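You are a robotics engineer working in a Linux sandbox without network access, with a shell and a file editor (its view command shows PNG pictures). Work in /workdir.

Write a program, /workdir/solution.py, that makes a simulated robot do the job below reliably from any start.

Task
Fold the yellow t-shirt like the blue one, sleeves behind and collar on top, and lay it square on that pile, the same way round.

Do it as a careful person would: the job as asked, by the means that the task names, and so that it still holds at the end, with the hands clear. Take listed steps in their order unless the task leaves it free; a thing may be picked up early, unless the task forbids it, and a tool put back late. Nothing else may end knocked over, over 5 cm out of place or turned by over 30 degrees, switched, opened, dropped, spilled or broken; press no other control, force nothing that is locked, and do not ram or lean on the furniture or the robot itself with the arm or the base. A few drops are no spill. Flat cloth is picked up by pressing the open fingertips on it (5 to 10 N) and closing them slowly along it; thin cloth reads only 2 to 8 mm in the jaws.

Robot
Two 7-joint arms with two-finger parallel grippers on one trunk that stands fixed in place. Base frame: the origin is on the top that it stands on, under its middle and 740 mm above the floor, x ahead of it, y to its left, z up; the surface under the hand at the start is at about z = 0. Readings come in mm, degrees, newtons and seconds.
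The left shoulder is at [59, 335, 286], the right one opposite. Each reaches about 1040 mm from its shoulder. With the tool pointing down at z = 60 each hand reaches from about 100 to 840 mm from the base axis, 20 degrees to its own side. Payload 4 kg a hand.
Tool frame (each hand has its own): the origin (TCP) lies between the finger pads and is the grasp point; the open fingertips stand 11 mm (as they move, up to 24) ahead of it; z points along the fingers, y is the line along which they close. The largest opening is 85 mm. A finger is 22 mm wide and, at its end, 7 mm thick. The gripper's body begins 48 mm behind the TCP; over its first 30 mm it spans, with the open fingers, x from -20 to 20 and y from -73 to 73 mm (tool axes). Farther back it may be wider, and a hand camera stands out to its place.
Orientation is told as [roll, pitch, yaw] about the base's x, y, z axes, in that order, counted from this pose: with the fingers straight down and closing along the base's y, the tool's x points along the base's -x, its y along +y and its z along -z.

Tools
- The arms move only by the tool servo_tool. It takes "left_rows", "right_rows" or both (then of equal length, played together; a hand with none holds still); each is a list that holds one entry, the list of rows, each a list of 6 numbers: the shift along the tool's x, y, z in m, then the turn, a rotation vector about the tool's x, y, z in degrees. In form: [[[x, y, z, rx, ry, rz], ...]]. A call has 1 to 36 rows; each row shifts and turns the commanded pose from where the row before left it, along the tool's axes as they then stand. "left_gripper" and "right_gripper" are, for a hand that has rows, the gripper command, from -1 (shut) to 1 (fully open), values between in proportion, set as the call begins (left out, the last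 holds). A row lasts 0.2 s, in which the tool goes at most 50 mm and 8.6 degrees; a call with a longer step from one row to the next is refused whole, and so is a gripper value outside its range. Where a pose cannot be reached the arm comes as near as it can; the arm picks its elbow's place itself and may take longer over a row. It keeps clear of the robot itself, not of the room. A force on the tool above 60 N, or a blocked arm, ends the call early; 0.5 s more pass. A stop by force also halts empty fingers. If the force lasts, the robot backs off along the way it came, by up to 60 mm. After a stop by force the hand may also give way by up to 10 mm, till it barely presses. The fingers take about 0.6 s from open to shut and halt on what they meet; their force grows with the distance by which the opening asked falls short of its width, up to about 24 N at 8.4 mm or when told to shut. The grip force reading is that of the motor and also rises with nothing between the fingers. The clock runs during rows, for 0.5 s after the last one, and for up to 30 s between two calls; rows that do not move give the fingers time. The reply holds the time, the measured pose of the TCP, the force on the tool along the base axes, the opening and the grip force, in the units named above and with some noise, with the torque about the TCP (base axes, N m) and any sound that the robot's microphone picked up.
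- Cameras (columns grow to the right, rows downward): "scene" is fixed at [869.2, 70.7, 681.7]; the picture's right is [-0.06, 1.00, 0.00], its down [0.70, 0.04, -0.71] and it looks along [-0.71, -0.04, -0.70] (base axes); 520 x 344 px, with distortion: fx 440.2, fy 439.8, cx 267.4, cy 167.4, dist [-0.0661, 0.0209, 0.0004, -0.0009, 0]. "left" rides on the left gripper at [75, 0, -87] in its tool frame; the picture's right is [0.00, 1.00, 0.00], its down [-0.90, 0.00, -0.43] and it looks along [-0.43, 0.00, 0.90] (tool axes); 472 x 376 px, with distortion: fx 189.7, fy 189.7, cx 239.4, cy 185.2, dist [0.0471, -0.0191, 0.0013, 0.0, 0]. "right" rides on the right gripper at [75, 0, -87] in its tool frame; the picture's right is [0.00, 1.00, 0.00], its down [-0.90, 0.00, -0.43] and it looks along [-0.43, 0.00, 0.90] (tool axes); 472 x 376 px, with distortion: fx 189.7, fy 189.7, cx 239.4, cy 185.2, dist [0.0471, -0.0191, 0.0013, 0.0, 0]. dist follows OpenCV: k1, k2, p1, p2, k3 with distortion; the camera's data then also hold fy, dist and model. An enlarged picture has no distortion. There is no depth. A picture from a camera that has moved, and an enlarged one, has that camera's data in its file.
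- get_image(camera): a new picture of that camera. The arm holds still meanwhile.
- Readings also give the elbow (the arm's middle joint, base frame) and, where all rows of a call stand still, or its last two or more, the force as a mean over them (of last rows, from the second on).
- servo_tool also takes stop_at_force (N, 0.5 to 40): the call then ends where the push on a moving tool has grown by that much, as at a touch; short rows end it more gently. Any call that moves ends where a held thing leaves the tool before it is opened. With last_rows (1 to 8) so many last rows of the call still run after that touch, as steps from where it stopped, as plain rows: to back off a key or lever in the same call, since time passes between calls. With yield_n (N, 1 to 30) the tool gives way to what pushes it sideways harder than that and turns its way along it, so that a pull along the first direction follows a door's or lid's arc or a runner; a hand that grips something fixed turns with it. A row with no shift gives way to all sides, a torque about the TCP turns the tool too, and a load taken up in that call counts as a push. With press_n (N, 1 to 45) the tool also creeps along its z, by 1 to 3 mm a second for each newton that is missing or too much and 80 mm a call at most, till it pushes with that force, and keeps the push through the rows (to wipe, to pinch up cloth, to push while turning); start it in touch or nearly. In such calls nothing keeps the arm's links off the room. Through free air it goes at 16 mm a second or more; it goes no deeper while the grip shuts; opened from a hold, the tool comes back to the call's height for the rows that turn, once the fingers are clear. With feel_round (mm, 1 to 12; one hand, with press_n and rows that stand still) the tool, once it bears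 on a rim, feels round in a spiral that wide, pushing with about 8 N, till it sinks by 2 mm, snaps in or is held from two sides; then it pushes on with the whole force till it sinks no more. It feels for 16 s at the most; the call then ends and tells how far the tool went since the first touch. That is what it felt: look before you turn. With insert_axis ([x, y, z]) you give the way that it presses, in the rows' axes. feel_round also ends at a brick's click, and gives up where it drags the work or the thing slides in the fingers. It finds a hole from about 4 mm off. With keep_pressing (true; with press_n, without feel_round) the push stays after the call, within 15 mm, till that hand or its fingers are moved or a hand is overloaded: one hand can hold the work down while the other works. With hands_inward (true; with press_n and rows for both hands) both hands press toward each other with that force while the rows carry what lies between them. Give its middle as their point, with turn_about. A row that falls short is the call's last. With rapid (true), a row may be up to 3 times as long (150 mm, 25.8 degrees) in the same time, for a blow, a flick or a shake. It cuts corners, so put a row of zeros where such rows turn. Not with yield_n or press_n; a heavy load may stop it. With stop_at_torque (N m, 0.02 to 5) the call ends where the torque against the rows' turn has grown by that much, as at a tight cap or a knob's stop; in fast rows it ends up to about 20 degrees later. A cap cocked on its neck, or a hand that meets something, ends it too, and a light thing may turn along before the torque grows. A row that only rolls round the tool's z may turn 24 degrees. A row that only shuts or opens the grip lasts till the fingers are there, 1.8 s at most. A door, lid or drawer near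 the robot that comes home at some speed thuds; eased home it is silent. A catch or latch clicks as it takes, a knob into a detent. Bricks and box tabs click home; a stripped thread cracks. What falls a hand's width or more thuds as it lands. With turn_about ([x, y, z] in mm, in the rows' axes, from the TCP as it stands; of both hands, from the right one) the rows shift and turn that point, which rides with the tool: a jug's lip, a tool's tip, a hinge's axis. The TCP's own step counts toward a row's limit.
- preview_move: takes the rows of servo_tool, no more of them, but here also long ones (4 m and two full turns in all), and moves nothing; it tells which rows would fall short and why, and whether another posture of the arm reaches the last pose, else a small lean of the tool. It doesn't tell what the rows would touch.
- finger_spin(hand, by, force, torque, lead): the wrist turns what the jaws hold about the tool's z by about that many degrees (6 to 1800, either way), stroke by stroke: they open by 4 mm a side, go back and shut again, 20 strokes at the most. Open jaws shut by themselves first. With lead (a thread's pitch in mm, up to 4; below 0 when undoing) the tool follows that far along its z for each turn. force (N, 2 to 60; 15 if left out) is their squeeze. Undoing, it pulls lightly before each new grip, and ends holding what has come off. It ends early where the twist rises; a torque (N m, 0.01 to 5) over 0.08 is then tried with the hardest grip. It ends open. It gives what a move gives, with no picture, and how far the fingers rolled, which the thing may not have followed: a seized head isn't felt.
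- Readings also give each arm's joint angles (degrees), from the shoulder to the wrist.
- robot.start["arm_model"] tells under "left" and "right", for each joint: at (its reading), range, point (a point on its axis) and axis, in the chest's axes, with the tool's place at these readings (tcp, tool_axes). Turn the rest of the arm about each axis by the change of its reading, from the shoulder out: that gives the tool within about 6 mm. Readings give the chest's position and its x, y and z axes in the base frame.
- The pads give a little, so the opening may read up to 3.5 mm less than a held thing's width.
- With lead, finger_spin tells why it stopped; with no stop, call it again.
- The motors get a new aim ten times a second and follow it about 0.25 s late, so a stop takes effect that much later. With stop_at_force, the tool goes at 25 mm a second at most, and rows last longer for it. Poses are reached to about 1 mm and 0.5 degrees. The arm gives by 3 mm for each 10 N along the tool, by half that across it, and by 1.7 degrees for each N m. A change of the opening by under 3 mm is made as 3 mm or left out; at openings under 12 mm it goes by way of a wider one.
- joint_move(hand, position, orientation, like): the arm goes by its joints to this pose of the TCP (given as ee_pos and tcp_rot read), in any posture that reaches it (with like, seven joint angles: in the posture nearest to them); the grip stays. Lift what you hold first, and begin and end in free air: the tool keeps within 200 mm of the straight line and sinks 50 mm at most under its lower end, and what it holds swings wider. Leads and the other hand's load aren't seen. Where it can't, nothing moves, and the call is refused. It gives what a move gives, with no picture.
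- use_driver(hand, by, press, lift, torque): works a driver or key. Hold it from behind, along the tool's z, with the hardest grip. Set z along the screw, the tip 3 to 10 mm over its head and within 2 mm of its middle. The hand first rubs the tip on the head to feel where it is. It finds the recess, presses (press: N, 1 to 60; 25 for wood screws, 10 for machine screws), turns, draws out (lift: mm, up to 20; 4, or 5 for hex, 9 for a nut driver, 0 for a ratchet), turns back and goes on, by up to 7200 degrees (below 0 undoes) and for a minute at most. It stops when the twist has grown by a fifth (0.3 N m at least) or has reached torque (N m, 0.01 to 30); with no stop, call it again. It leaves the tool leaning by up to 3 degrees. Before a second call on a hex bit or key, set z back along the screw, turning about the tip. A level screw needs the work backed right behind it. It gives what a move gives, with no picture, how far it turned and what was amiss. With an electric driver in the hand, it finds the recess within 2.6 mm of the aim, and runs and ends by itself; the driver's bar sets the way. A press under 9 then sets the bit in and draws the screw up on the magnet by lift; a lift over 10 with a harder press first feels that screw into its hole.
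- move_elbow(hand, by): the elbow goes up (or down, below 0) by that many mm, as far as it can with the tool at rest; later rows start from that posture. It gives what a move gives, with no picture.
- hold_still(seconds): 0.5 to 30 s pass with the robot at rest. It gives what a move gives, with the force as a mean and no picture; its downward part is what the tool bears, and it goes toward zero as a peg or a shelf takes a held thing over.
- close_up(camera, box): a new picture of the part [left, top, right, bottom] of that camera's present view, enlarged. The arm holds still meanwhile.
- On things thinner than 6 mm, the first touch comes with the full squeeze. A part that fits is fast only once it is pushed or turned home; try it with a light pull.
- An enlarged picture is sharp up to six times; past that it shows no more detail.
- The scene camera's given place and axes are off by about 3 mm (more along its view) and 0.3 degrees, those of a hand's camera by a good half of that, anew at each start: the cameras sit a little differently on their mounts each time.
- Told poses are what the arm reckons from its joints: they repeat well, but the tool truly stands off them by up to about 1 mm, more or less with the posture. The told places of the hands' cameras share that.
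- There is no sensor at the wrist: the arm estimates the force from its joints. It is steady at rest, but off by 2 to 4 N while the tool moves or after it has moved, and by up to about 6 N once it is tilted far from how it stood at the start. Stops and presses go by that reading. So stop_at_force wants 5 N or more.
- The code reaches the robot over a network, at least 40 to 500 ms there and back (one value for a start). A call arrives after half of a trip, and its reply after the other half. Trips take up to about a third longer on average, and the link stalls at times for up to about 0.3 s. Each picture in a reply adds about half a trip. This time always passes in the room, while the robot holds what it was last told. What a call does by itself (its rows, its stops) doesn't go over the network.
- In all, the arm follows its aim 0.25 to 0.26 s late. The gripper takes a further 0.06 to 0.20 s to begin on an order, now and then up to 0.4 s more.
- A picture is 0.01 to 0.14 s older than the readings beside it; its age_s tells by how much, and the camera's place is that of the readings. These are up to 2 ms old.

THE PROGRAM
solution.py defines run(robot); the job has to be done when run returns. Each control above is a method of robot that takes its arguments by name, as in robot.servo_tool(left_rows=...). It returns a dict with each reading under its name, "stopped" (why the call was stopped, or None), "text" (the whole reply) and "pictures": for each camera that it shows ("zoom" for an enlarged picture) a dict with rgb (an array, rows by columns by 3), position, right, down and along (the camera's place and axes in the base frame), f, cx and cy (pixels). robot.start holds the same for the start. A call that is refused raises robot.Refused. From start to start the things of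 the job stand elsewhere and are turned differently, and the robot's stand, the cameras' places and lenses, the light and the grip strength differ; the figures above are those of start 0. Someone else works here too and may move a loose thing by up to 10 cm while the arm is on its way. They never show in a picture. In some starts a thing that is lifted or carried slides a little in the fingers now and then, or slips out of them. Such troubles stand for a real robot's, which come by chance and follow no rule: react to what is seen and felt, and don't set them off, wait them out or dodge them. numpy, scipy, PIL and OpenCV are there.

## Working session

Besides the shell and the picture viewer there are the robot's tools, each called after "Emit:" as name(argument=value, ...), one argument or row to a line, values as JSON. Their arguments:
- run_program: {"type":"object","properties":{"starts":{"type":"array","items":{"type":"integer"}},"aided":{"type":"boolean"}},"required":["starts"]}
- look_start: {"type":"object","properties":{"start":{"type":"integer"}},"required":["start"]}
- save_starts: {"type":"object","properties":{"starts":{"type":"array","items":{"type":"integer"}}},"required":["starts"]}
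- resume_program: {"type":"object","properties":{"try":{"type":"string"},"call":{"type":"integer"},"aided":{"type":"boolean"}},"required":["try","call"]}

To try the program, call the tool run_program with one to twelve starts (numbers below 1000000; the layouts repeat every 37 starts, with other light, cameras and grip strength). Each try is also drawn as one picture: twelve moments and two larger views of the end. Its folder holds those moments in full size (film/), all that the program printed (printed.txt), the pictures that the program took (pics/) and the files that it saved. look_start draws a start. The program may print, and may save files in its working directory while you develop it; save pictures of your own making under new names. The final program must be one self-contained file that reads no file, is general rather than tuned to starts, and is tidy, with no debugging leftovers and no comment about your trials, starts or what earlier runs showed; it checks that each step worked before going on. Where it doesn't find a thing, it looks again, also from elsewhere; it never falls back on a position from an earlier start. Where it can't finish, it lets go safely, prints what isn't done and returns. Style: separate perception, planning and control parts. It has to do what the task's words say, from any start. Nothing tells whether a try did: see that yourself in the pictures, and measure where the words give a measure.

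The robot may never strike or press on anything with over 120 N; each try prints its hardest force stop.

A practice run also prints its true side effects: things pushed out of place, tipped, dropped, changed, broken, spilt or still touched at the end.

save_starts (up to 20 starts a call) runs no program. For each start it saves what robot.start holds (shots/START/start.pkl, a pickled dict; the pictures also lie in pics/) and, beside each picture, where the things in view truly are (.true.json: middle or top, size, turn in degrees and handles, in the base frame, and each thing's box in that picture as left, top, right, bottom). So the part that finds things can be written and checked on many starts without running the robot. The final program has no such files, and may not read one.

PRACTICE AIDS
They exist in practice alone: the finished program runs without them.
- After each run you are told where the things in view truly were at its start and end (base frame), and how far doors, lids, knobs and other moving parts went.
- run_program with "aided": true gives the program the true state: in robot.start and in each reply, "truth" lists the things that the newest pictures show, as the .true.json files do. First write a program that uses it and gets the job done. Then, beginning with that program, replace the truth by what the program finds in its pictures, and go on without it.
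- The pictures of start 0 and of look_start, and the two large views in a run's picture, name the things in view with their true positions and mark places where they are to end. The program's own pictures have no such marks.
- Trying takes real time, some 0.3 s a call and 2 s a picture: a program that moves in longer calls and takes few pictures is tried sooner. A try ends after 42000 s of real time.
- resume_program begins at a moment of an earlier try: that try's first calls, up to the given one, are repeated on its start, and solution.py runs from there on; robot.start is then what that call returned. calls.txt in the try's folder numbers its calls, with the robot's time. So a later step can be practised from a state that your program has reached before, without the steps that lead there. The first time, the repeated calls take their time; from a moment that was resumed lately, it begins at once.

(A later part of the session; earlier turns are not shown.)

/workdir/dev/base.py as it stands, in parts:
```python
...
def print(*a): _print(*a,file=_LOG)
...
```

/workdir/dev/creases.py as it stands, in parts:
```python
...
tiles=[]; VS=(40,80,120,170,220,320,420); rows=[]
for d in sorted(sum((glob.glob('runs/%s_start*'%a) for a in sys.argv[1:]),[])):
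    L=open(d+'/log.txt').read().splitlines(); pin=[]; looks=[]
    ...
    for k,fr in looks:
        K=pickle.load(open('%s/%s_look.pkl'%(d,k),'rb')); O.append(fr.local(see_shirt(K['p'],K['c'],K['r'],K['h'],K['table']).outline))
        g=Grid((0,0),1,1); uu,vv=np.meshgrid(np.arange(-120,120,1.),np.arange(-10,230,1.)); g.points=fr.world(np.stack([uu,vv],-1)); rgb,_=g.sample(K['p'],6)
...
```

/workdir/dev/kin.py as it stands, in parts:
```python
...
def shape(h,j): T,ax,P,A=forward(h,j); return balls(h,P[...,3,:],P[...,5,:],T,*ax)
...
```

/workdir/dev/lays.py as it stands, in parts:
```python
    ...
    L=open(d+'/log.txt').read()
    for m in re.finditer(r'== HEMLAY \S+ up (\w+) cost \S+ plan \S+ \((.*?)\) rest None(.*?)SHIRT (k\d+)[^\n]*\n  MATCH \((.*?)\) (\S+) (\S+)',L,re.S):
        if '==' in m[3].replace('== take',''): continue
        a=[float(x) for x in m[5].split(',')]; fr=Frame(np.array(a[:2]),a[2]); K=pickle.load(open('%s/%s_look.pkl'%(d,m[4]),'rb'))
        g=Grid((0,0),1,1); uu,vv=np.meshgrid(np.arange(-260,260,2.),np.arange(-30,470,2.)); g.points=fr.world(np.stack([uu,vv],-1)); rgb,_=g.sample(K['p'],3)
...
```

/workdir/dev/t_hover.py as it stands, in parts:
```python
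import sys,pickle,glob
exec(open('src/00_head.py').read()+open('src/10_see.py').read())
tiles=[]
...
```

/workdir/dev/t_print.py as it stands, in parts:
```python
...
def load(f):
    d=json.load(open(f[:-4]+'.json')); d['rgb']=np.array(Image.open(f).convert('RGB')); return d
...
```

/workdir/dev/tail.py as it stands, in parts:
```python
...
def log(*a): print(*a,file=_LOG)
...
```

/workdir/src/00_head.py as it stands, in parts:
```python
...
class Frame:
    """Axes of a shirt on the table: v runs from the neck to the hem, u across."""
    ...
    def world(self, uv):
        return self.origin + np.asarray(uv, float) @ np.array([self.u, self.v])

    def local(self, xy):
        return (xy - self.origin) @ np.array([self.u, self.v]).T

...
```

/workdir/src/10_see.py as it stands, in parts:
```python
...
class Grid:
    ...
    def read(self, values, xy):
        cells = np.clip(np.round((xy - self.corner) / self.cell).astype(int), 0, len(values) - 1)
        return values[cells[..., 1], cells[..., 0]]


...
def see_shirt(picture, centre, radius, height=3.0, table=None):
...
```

View /workdir/tmp/a.png

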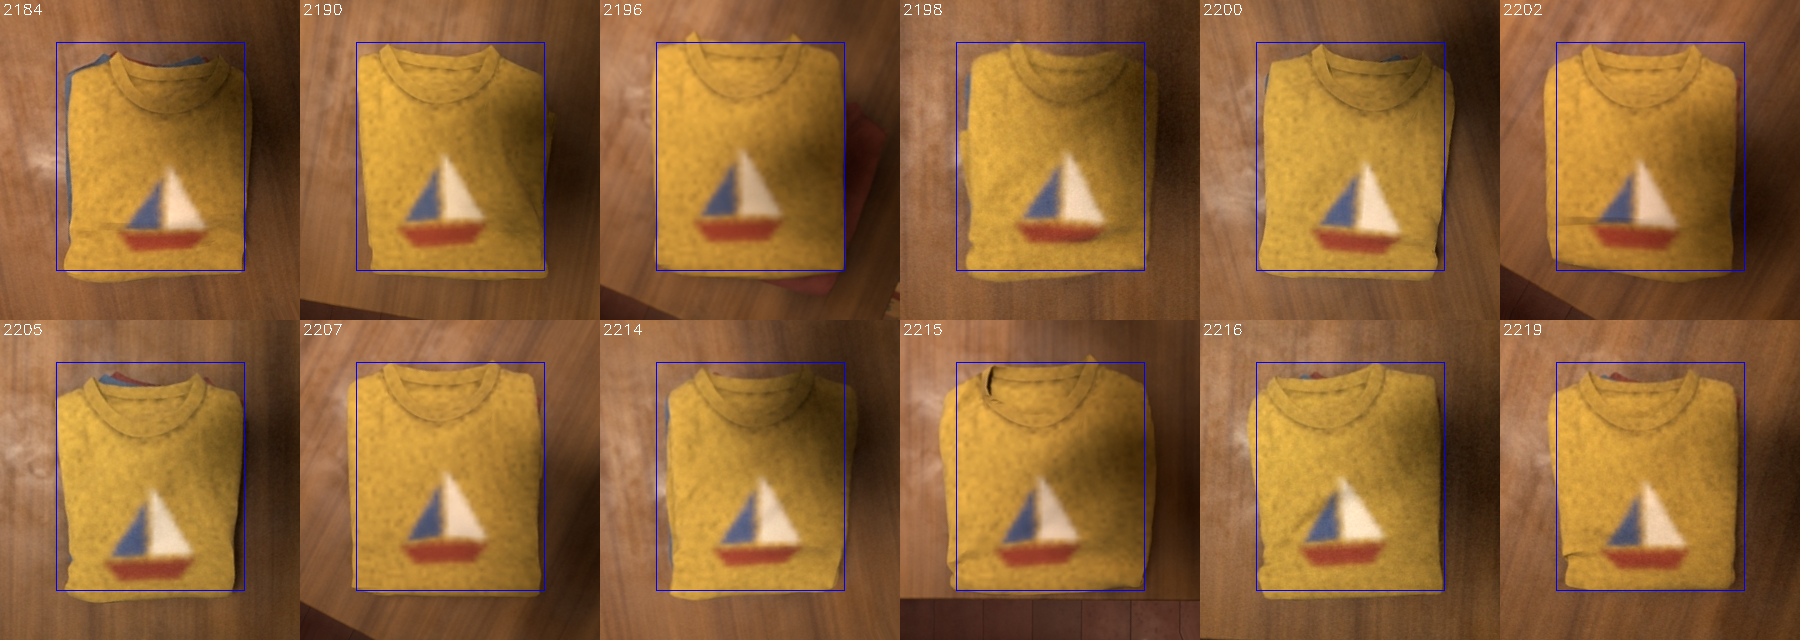

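View /workdir/tmp/b.png

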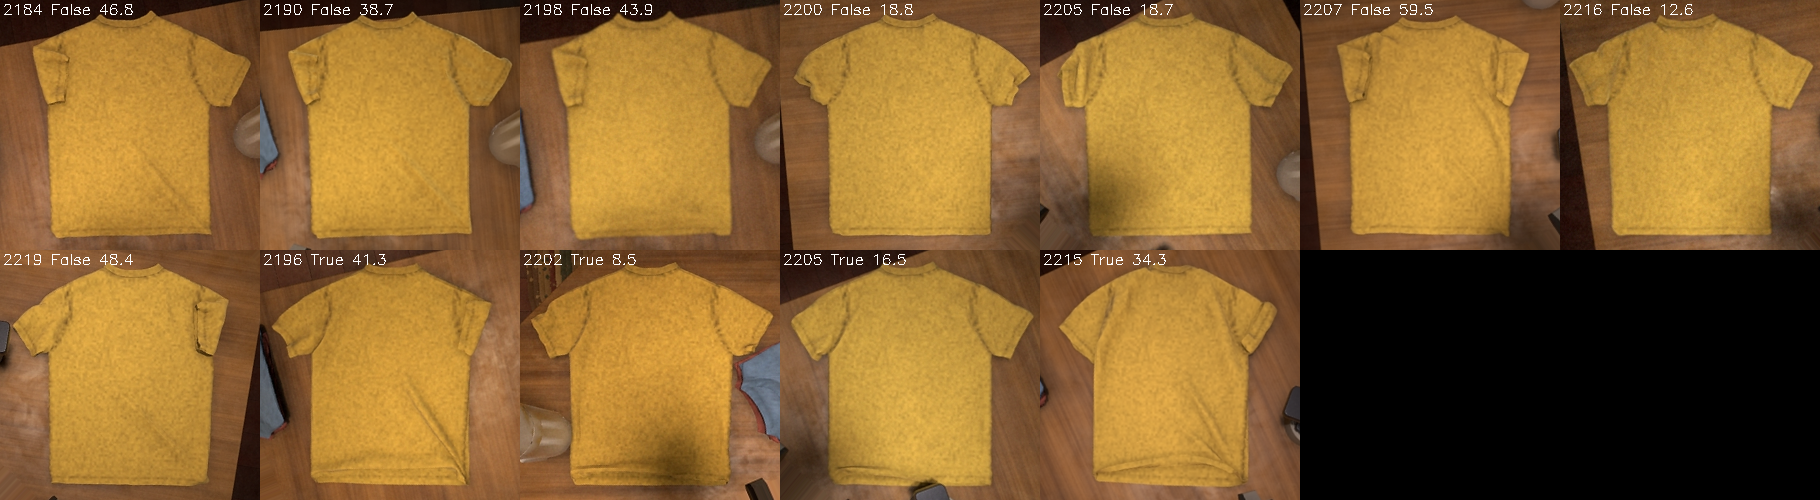

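```bash
cd /workdir && cut -c1-210 runs/033_start2196/log.txt | sed -n 28,125p | grep -v 'pic right\|SIDE\|flaw' | sed 's/{.*neck.: \[[^]]*\]}//' | cut -c1-170
```

```text
# 23 servo 36s t 72.8  l[130, -72, 202] F[1.3, 0.6, -0.6] w27.6 g0 r[514, 68, 201] F[-0.6, 0.2, 1.3] w28.4 g0
# 24 joint 5s t 79.7  l[380, 520, 324] F[1.4, -1.1, -1.0] w27.6 g0
# 25 joint 4s t 83.8  r[380, -520, 324] F[0.1, -0.9, -0.1] w28.4 g0
# 26 joint 4s t 88.8  r[181, -72, 569] F[0.6, -0.6, 1.2] w28.4 g0
  SHIRT k02 (91121, True, 657, 178)
  HEM [[382.0, 279.0], [96.0, 175.0]]
== HEMLAY 2s up True cost 11.7 plan 6.0 (439,-105,120.0) rest None roll 187
== take cost 6.0 {'right': [378, 273, 0, 200, 0, 0], 'left': [109, 176, 6, 20, 38, 14]}
# 29 joint 4s t 94.9  l[103, 173, 193] F[1.3, 0.8, -0.7] w27.6 g0
# 30 joint 6s t 102.2  r[378, 273, 193] F[-0.3, -0.6, 0.3] w28.4 g0
# 32 pic left  ([591.0, 277.0, 31.0], 45.0)
# 33 servo 1s t 104.0  l[95, 171, 55] F[0.4, 0.1, -0.7] w34.4 g0 r[377, 273, 55] F[-0.1, 1.6, -2.0] w34.4 g0
# 34 servo 6s t 105.0  l[96, 171, 26] F[0.6, 1.0, 4.5] w34.4 g0 r[377, 273, 25] F[1.6, -1.1, 1.7] w34.4 g0
# 35 servo 26s t 107.0  l[95, 170, 27] F[1.0, -0.1, 4.2] w2.4 g38 r[378, 272, 26] F[-0.3, -1.0, 3.6] w2.0 g38
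# 36 servo 109s t 115.7  l[398, 268, 116] F[0.3, -0.2, -0.4] w2.0 g38 r[139, 118, 117] F[-0.8, 1.3, 0.2] w2.0 g37
# 37 servo 23s t 117.4  l[360, 330, 32] F[2.0, -0.3, 0.0] w2.0 g38 r[101, 180, 35] F[-1.0, 0.5, -0.2] w2.0 g38
# 38 servo 22s t 119.6  l[343, 358, 202] F[1.5, 0.1, -0.5] w28.4 g0 r[86, 205, 205] F[0.0, -2.1, 0.4] w28.0 g0
  REFUSED joint_move left it found no way there; nothing moved
  REFUSED joint_move left it found no way there; nothing moved
# 39 joint 5s t 126.1  r[380, -520, 324] F[-1.1, 0.2, 0.0] w28.0 g0
# 40 joint 5s t 131.6  l[380, 520, 324] F[1.5, 0.0, -1.1] w28.0 g0
# 41 joint 4s t 135.9  r[213, -117, 569] F[-0.3, 0.1, 2.0] w28.0 g0
  SHIRT k03 (140849, True, 0, 2105)
  MATCH (464,-86,122.0) 4.2 41.3 [238. 102.]
  MATCH (465,-85,122.2) 4.2 40.5 [238. 102.]
== take cost 1.1 {'right': [263, -113, 0, 122, 0, 0], 'left': [110, 203, 4, -58, -13, 20]}
# 44 joint 4s t 141.2  l[117, 191, 192] F[0.8, -0.1, 0.0] w28.0 g0
# 45 joint 3s t 145.7  r[262, -113, 194] F[-0.9, -1.3, -0.9] w28.0 g0
# 47 pic left  None
# 48 servo 2s t 147.1  l[116, 196, 56] F[0.3, -0.2, -0.9] w34.4 g0 r[263, -113, 54] F[-1.7, 0.4, -2.2] w34.0 g0
# 49 servo 7s t 148.1  l[116, 196, 27] F[0.6, -0.3, 4.5] w34.4 g0 r[264, -113, 27] F[-0.2, -0.1, 6.8] w34.0 g0
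# 50 servo 113s t 154.4  l[116, 196, 28] F[0.7, 0.9, 4.7] w2.4 g38 r[265, -111, 28] F[2.4, -0.8, 9.6] w6.4 g10
# 51 servo 37s t 156.8  l[222, 258, 36] F[1.6, 0.7, 0.5] w2.4 g37 r[412, -19, 38] F[0.5, 0.1, 0.6] w5.2 g6
# 52 servo 17s t 158.9  l[241, 268, 209] F[1.3, 0.3, 0.6] w28.4 g0 r[430, -8, 211] F[-0.1, -1.3, -0.1] w28.4 g0
# 53 joint 2s t 161.7  l[380, 520, 324] F[1.5, 0.2, -0.8] w28.4 g0
# 54 joint 4s t 166.5  r[246, -53, 562] F[-0.3, -0.6, -0.8] w28.4 g0
  SHIRT k04 (105519, True, 0, 1930)
  MATCH (461,-84,123.3) 6.9 17.3 [-158.  438.]
== take cost 1.2 {'right': [580, 140, 0, -57, 0, 0], 'left': [352, 338, 0, -57, 0, 0]}
# 57 joint 2s t 169.0  l[352, 337, 194] F[1.9, 0.6, 0.0] w28.4 g0
# 58 joint 4s t 174.8  r[578, 138, 194] F[-1.5, -1.3, -0.8] w28.4 g0
# 60 pic left  ([591.0, 277.0, 31.0], 45.0)
# 61 servo 2s t 176.7  l[351, 338, 54] F[1.2, 0.5, 0.0] w34.4 g0 r[580, 139, 56] F[-0.1, -1.7, 3.6] w34.4 g0
# 62 servo 6s t 177.6  l[352, 337, 26] F[0.5, -0.4, 4.0] w34.4 g1 r[586, 140, 38] F[5.1, 0.5, 9.6] w38.4 g2
# 63 servo 12s t 178.8  l[351, 338, 30] F[1.3, -0.5, -0.3] w34.4 g0 r[579, 140, 34] F[-0.6, -0.1, 6.4] w37.6 g0
# 64 servo 6s t 179.6  l[352, 338, 54] F[0.7, -0.2, -0.5] w34.4 g0 r[579, 138, 51] F[-1.8, -2.6, 4.4] w36.0 g0
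# 65 servo 8s t 180.8  l[352, 337, 26] F[1.1, 0.3, 10.2] w34.8 g1 r[584, 141, 34] F[-1.4, -2.2, 15.3] w36.8 g2
# 66 servo 22s t 182.3  l[352, 337, 26] F[-0.6, -1.5, 9.2] w2.4 g38 r[581, 139, 33] F[-4.6, -4.4, 15.1] w7.6 g30
# 67 servo 48s t 185.9  l[271, 275, 38] F[0.7, 0.6, 0.7] w2.4 g38 r[370, 0, 35] F[-2.0, 0.6, -0.6] w0.0 g30
# 68 servo 42s t 189.4  l[351, 337, 39] F[0.3, -0.6, -1.2] w2.4 g38 r[579, 138, 35] F[0.3, -1.2, 0.0] w0.0 g31
# 69 servo 10s t 190.8  l[351, 337, 60] F[0.4, 0.2, -0.7] w28.4 g0 r[580, 138, 56] F[-2.2, -0.6, -1.1] w28.0 g0
# 70 servo 1s t 192.7  r[579, 138, 200] F[-0.5, -1.6, 2.0] w28.0 g0
# 71 servo 1s t 193.9  l[351, 336, 204] F[0.9, -1.0, 0.6] w28.4 g0
# 72 joint 2s t 196.0  l[380, 520, 324] F[1.7, -0.2, -1.0] w28.4 g0
# 73 joint 4s t 201.8  r[270, -36, 562] F[-1.8, -0.2, -0.6] w28.0 g0
  SHIRT k05 (104036, True, 0, 3790)
  MATCH (458,-79,123.2) 8.8 20.5 [-238.  102.]
== take cost 1.6 {'right': [568, 147, 1, 123, 3, -5], 'left': [348, 349, 0, -57, 0, 0]}
# 76 joint 2s t 204.4  l[348, 349, 194] F[-0.1, 0.0, -0.2] w28.4 g0
# 77 joint 3s t 209.0  r[560, 153, 193] F[0.3, 0.8, -0.3] w28.0 g0
# 79 pic left  ([562.0, 276.0, 31.0], 62.0)
# 80 servo 1s t 210.5  l[348, 348, 54] F[1.2, -0.2, -1.2] w34.4 g0 r[565, 149, 55] F[0.4, -0.2, 0.4] w34.0 g0
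# 81 servo 5s t 211.5  l[348, 348, 25] F[0.8, 1.4, 2.2] w34.4 g1 r[566, 148, 26] F[-0.5, 1.0, -1.1] w34.0 g0
# 82 servo 26s t 213.4  l[348, 348, 26] F[-1.0, 0.1, 7.0] w2.4 g38 r[566, 148, 27] F[-0.4, -0.6, 2.3] w2.0 g38
# 83 servo 40s t 216.5  l[266, 284, 39] F[1.3, 0.5, 0.1] w2.4 g38 r[363, 25, 36] F[-1.0, 1.8, 0.2] w2.0 g37
# 84 servo 18s t 219.0  l[238, 274, 210] F[0.3, 0.9, -0.1] w28.4 g0 r[344, 14, 208] F[-0.7, -0.7, 1.1] w28.0 g0
# 85 joint 2s t 222.4  l[298, 176, 502] F[0.4, -0.1, -0.6] w28.4 g0
# 86 joint 3s t 226.7  r[380, -520, 324] F[0.6, 0.0, 0.9] w28.0 g0
# 87 pic left  None
  SHIRT k06 (75975, True, 0, 0)
  MATCH (458,-74,120.8) 5.3 13.2 [-80. 438.]
  STRIP [  1.  67. 437.   0.]
== take cost 1.0 {'left': [290, 327, 2, 31, -9, -5], 'right': [176, 259, 1, 211, -6, -4]}
# 89 joint 2s t 229.9  l[298, 332, 193] F[1.5, 0.0, 0.1] w28.4 g0
# 90 joint 4s t 234.8  r[182, 263, 194] F[-0.9, -0.2, -0.3] w28.0 g0
# 91 pic left  ([556.0, 278.0, 31.0], 68.0)
# 93 servo 1s t 236.1  l[295, 329, 55] F[1.3, -0.9, 0.1] w34.4 g0 r[179, 261, 55] F[1.3, -0.8, 1.2] w34.0 g0
# 94 servo 10s t 237.3  l[294, 329, 26] F[1.5, -0.9, 2.3] w34.4 g0 r[180, 261, 28] F[2.0, -0.5, 2.9] w34.4 g0
# 95 servo 36s t 239.3  l[294, 328, 27] F[2.0, -0.8, 4.1] w2.4 g38 r[180, 262, 28] F[0.9, -1.8, 4.9] w2.0 g38
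```

```bash
cd /workdir && cat > dev/lays2.py <<'E'
"""lays2.py RUNS: body width at several v after every flat lay, and its offset from the plan"""
import sys,re,glob,pickle,numpy as np,cv2
exec(open('src/00_head.py').read()+open('src/10_see.py').read())
for d in sorted(sum((glob.glob('runs/%s_start*'%a) for a in sys.argv[1:]),[])):
    L=open(d+'/log.txt').read()
    for m in re.finditer(r'== HEMLAY \S+ up (\w+) cost \S+ plan \S+ \((.*?)\) rest None(.*?)SHIRT (k\d+)[^\n]*\n  MATCH \((.*?)\) (\S+) (\S+)',L,re.S):
        if '==' in m[3].replace('== take','') or (m[1]=='False' and int(d[5:8])<33): continue
        F=lambda s:Frame(np.array(eval(s)[:2],float),eval(s)[2]); fr,pl=F(m[5]),F(m[2]); K=pickle.load(open('%s/%s_look.pkl'%(d,m[4]),'rb'))
        o=fr.local(see_shirt(K['p'],K['c'],K['r'],K['h'],K['table']).outline); fin=re.findall(r'FOLDED \S+ \[(.*?)\]',L[m.end():])[:2]
        print(d[-4:],m[1][0],[int(np.ptp(o[abs(o[:,1]-v)<4,0])) for v in (30,210,250,330,400)],'off neck',pl.local(fr.origin).round(),'hem',(pl.local(fr.world((0,438)))-(0,438)).round(),fin)
E
python3 dev/lays2.py 026 033; cat dev/t_hover.py; ls runs/033*/k*hover.pkl runs/028*/k*hover.pkl
```

```text
2119 T [233, 312, 314, 314, 313] off neck [8. 0.] hem [-3.  0.] ['183. 218.', '200. 232.']
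2121 T [229, 316, 314, 314, 311] off neck [-27.  16.] hem [-1. 15.] ['186. 218.', '198. 231.']
2122 T [236, 321, 321, 318, 319] off neck [-2. -8.] hem [-18.  -9.] ['176. 215.', '181. 221.']
2128 T [236, 317, 314, 314, 312] off neck [ 4. -3.] hem [-5. -3.] ['181. 223.', '206. 237.']
2143 T [246, 312, 310, 313, 311] off neck [-14.   8.] hem [-7.  8.] ['185. 232.', '194. 242.']
2184 F [257, 324, 322, 319, 319] off neck [ -2. -13.] hem [ -9. -13.] ['176. 210.', '178. 222.']
2190 F [249, 321, 319, 315, 317] off neck [ -4. -16.] hem [ -7. -16.] ['183. 218.', '182. 229.']
2196 T [229, 316, 315, 315, 317] off neck [-31.   4.] hem [-16.   4.] ['188. 220.', '188. 241.']
2198 F [260, 324, 322, 321, 322] off neck [-15.  -8.] hem [-5. -8.] ['184. 222.', '185. 233.']
2200 F [247, 325, 325, 322, 322] off neck [ 6. -1.] hem [ 2. -1.] ['178. 221.', '182. 226.']
2202 T [239, 322, 319, 315, 318] off neck [-4. 10.] hem [-3. 10.] ['184. 214.', '186. 230.']
2205 T [249, 326, 326, 326, 326] off neck [-9. 10.] hem [-11.  10.] ['176. 215.', '177. 221.']
2205 F [258, 330, 329, 326, 326] off neck [-9.  1.] hem [1. 0.] ['176. 215.', '177. 221.']
2207 F [225, 321, 319, 319, 318] off neck [-12.   2.] hem [-12.   2.] ['190. 223.', '189. 232.']
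2215 T [236, 309, 308, 309, 310] off neck [-1.  3.] hem [-1.  3.] ['195. 218.', '209. 229.']
2216 F [253, 326, 325, 318, 316] off neck [-20. -10.] hem [-12. -10.] ['184. 221.', '184. 227.']
2219 F [243, 329, 327, 322, 316] off neck [ 1. -3.] hem [-4. -3.] ['179. 209.', '182. 215.']
import sys,pickle,glob
exec(open('src/00_head.py').read()+open('src/10_see.py').read())
tiles=[]
for f in sys.argv[1:]:
    p,o,pt,h,T=pickle.load(open(f,'rb')); g=Grid(pt,220,1.5); rgb,seen=g.sample(p,h); c=Colours(rgb,seen)
    im=np.ascontiguousarray((rgb*(.4+.6*seen[...,None])).astype('u1')[...,::-1]); cv2.polylines(im,[np.round((o-g.corner)/1.5).astype(int)],True,(255,0,0),1)
    for q in g.outlines(c.yellow): cv2.polylines(im,[np.round((q-g.corner)/1.5).astype(int)],True,(0,0,255),1)
    tiles.append(im[::-1]); print(f,lies_as_before(p,o,pt,h,T))
cv2.imwrite('tmp/m.jpg',np.hstack(tiles))
runs/028_start2178/k06_hover.pkl
runs/028_start2178/k17_hover.pkl
runs/033_start2214/k03_hover.pkl
runs/033_start2214/k07_hover.pkl
```

```bash
cd /workdir && python3 dev/t_hover.py runs/033*/k*hover.pkl runs/028*/k*hover.pkl; python3 - <<'E'
import pickle,cv2,numpy as np,glob
T=[pickle.load(open(f,'rb'))[0]['rgb'][...,::-1] for f in sorted(glob.glob('runs/033*/k*hover.pkl'))+sorted(glob.glob('runs/028*/k*hover.pkl'))]
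a=np.hstack([cv2.resize(t,(293,233)) for t in T]); m=cv2.imread('tmp/m.jpg'); cv2.imwrite('tmp/a.png',np.vstack([m[:,:a.shape[1]],a[:,:m.shape[1]]]))
E
```

```text
runs/033_start2214/k03_hover.pkl False
runs/033_start2214/k07_hover.pkl False
runs/028_start2178/k06_hover.pkl False
runs/028_start2178/k17_hover.pkl False
```

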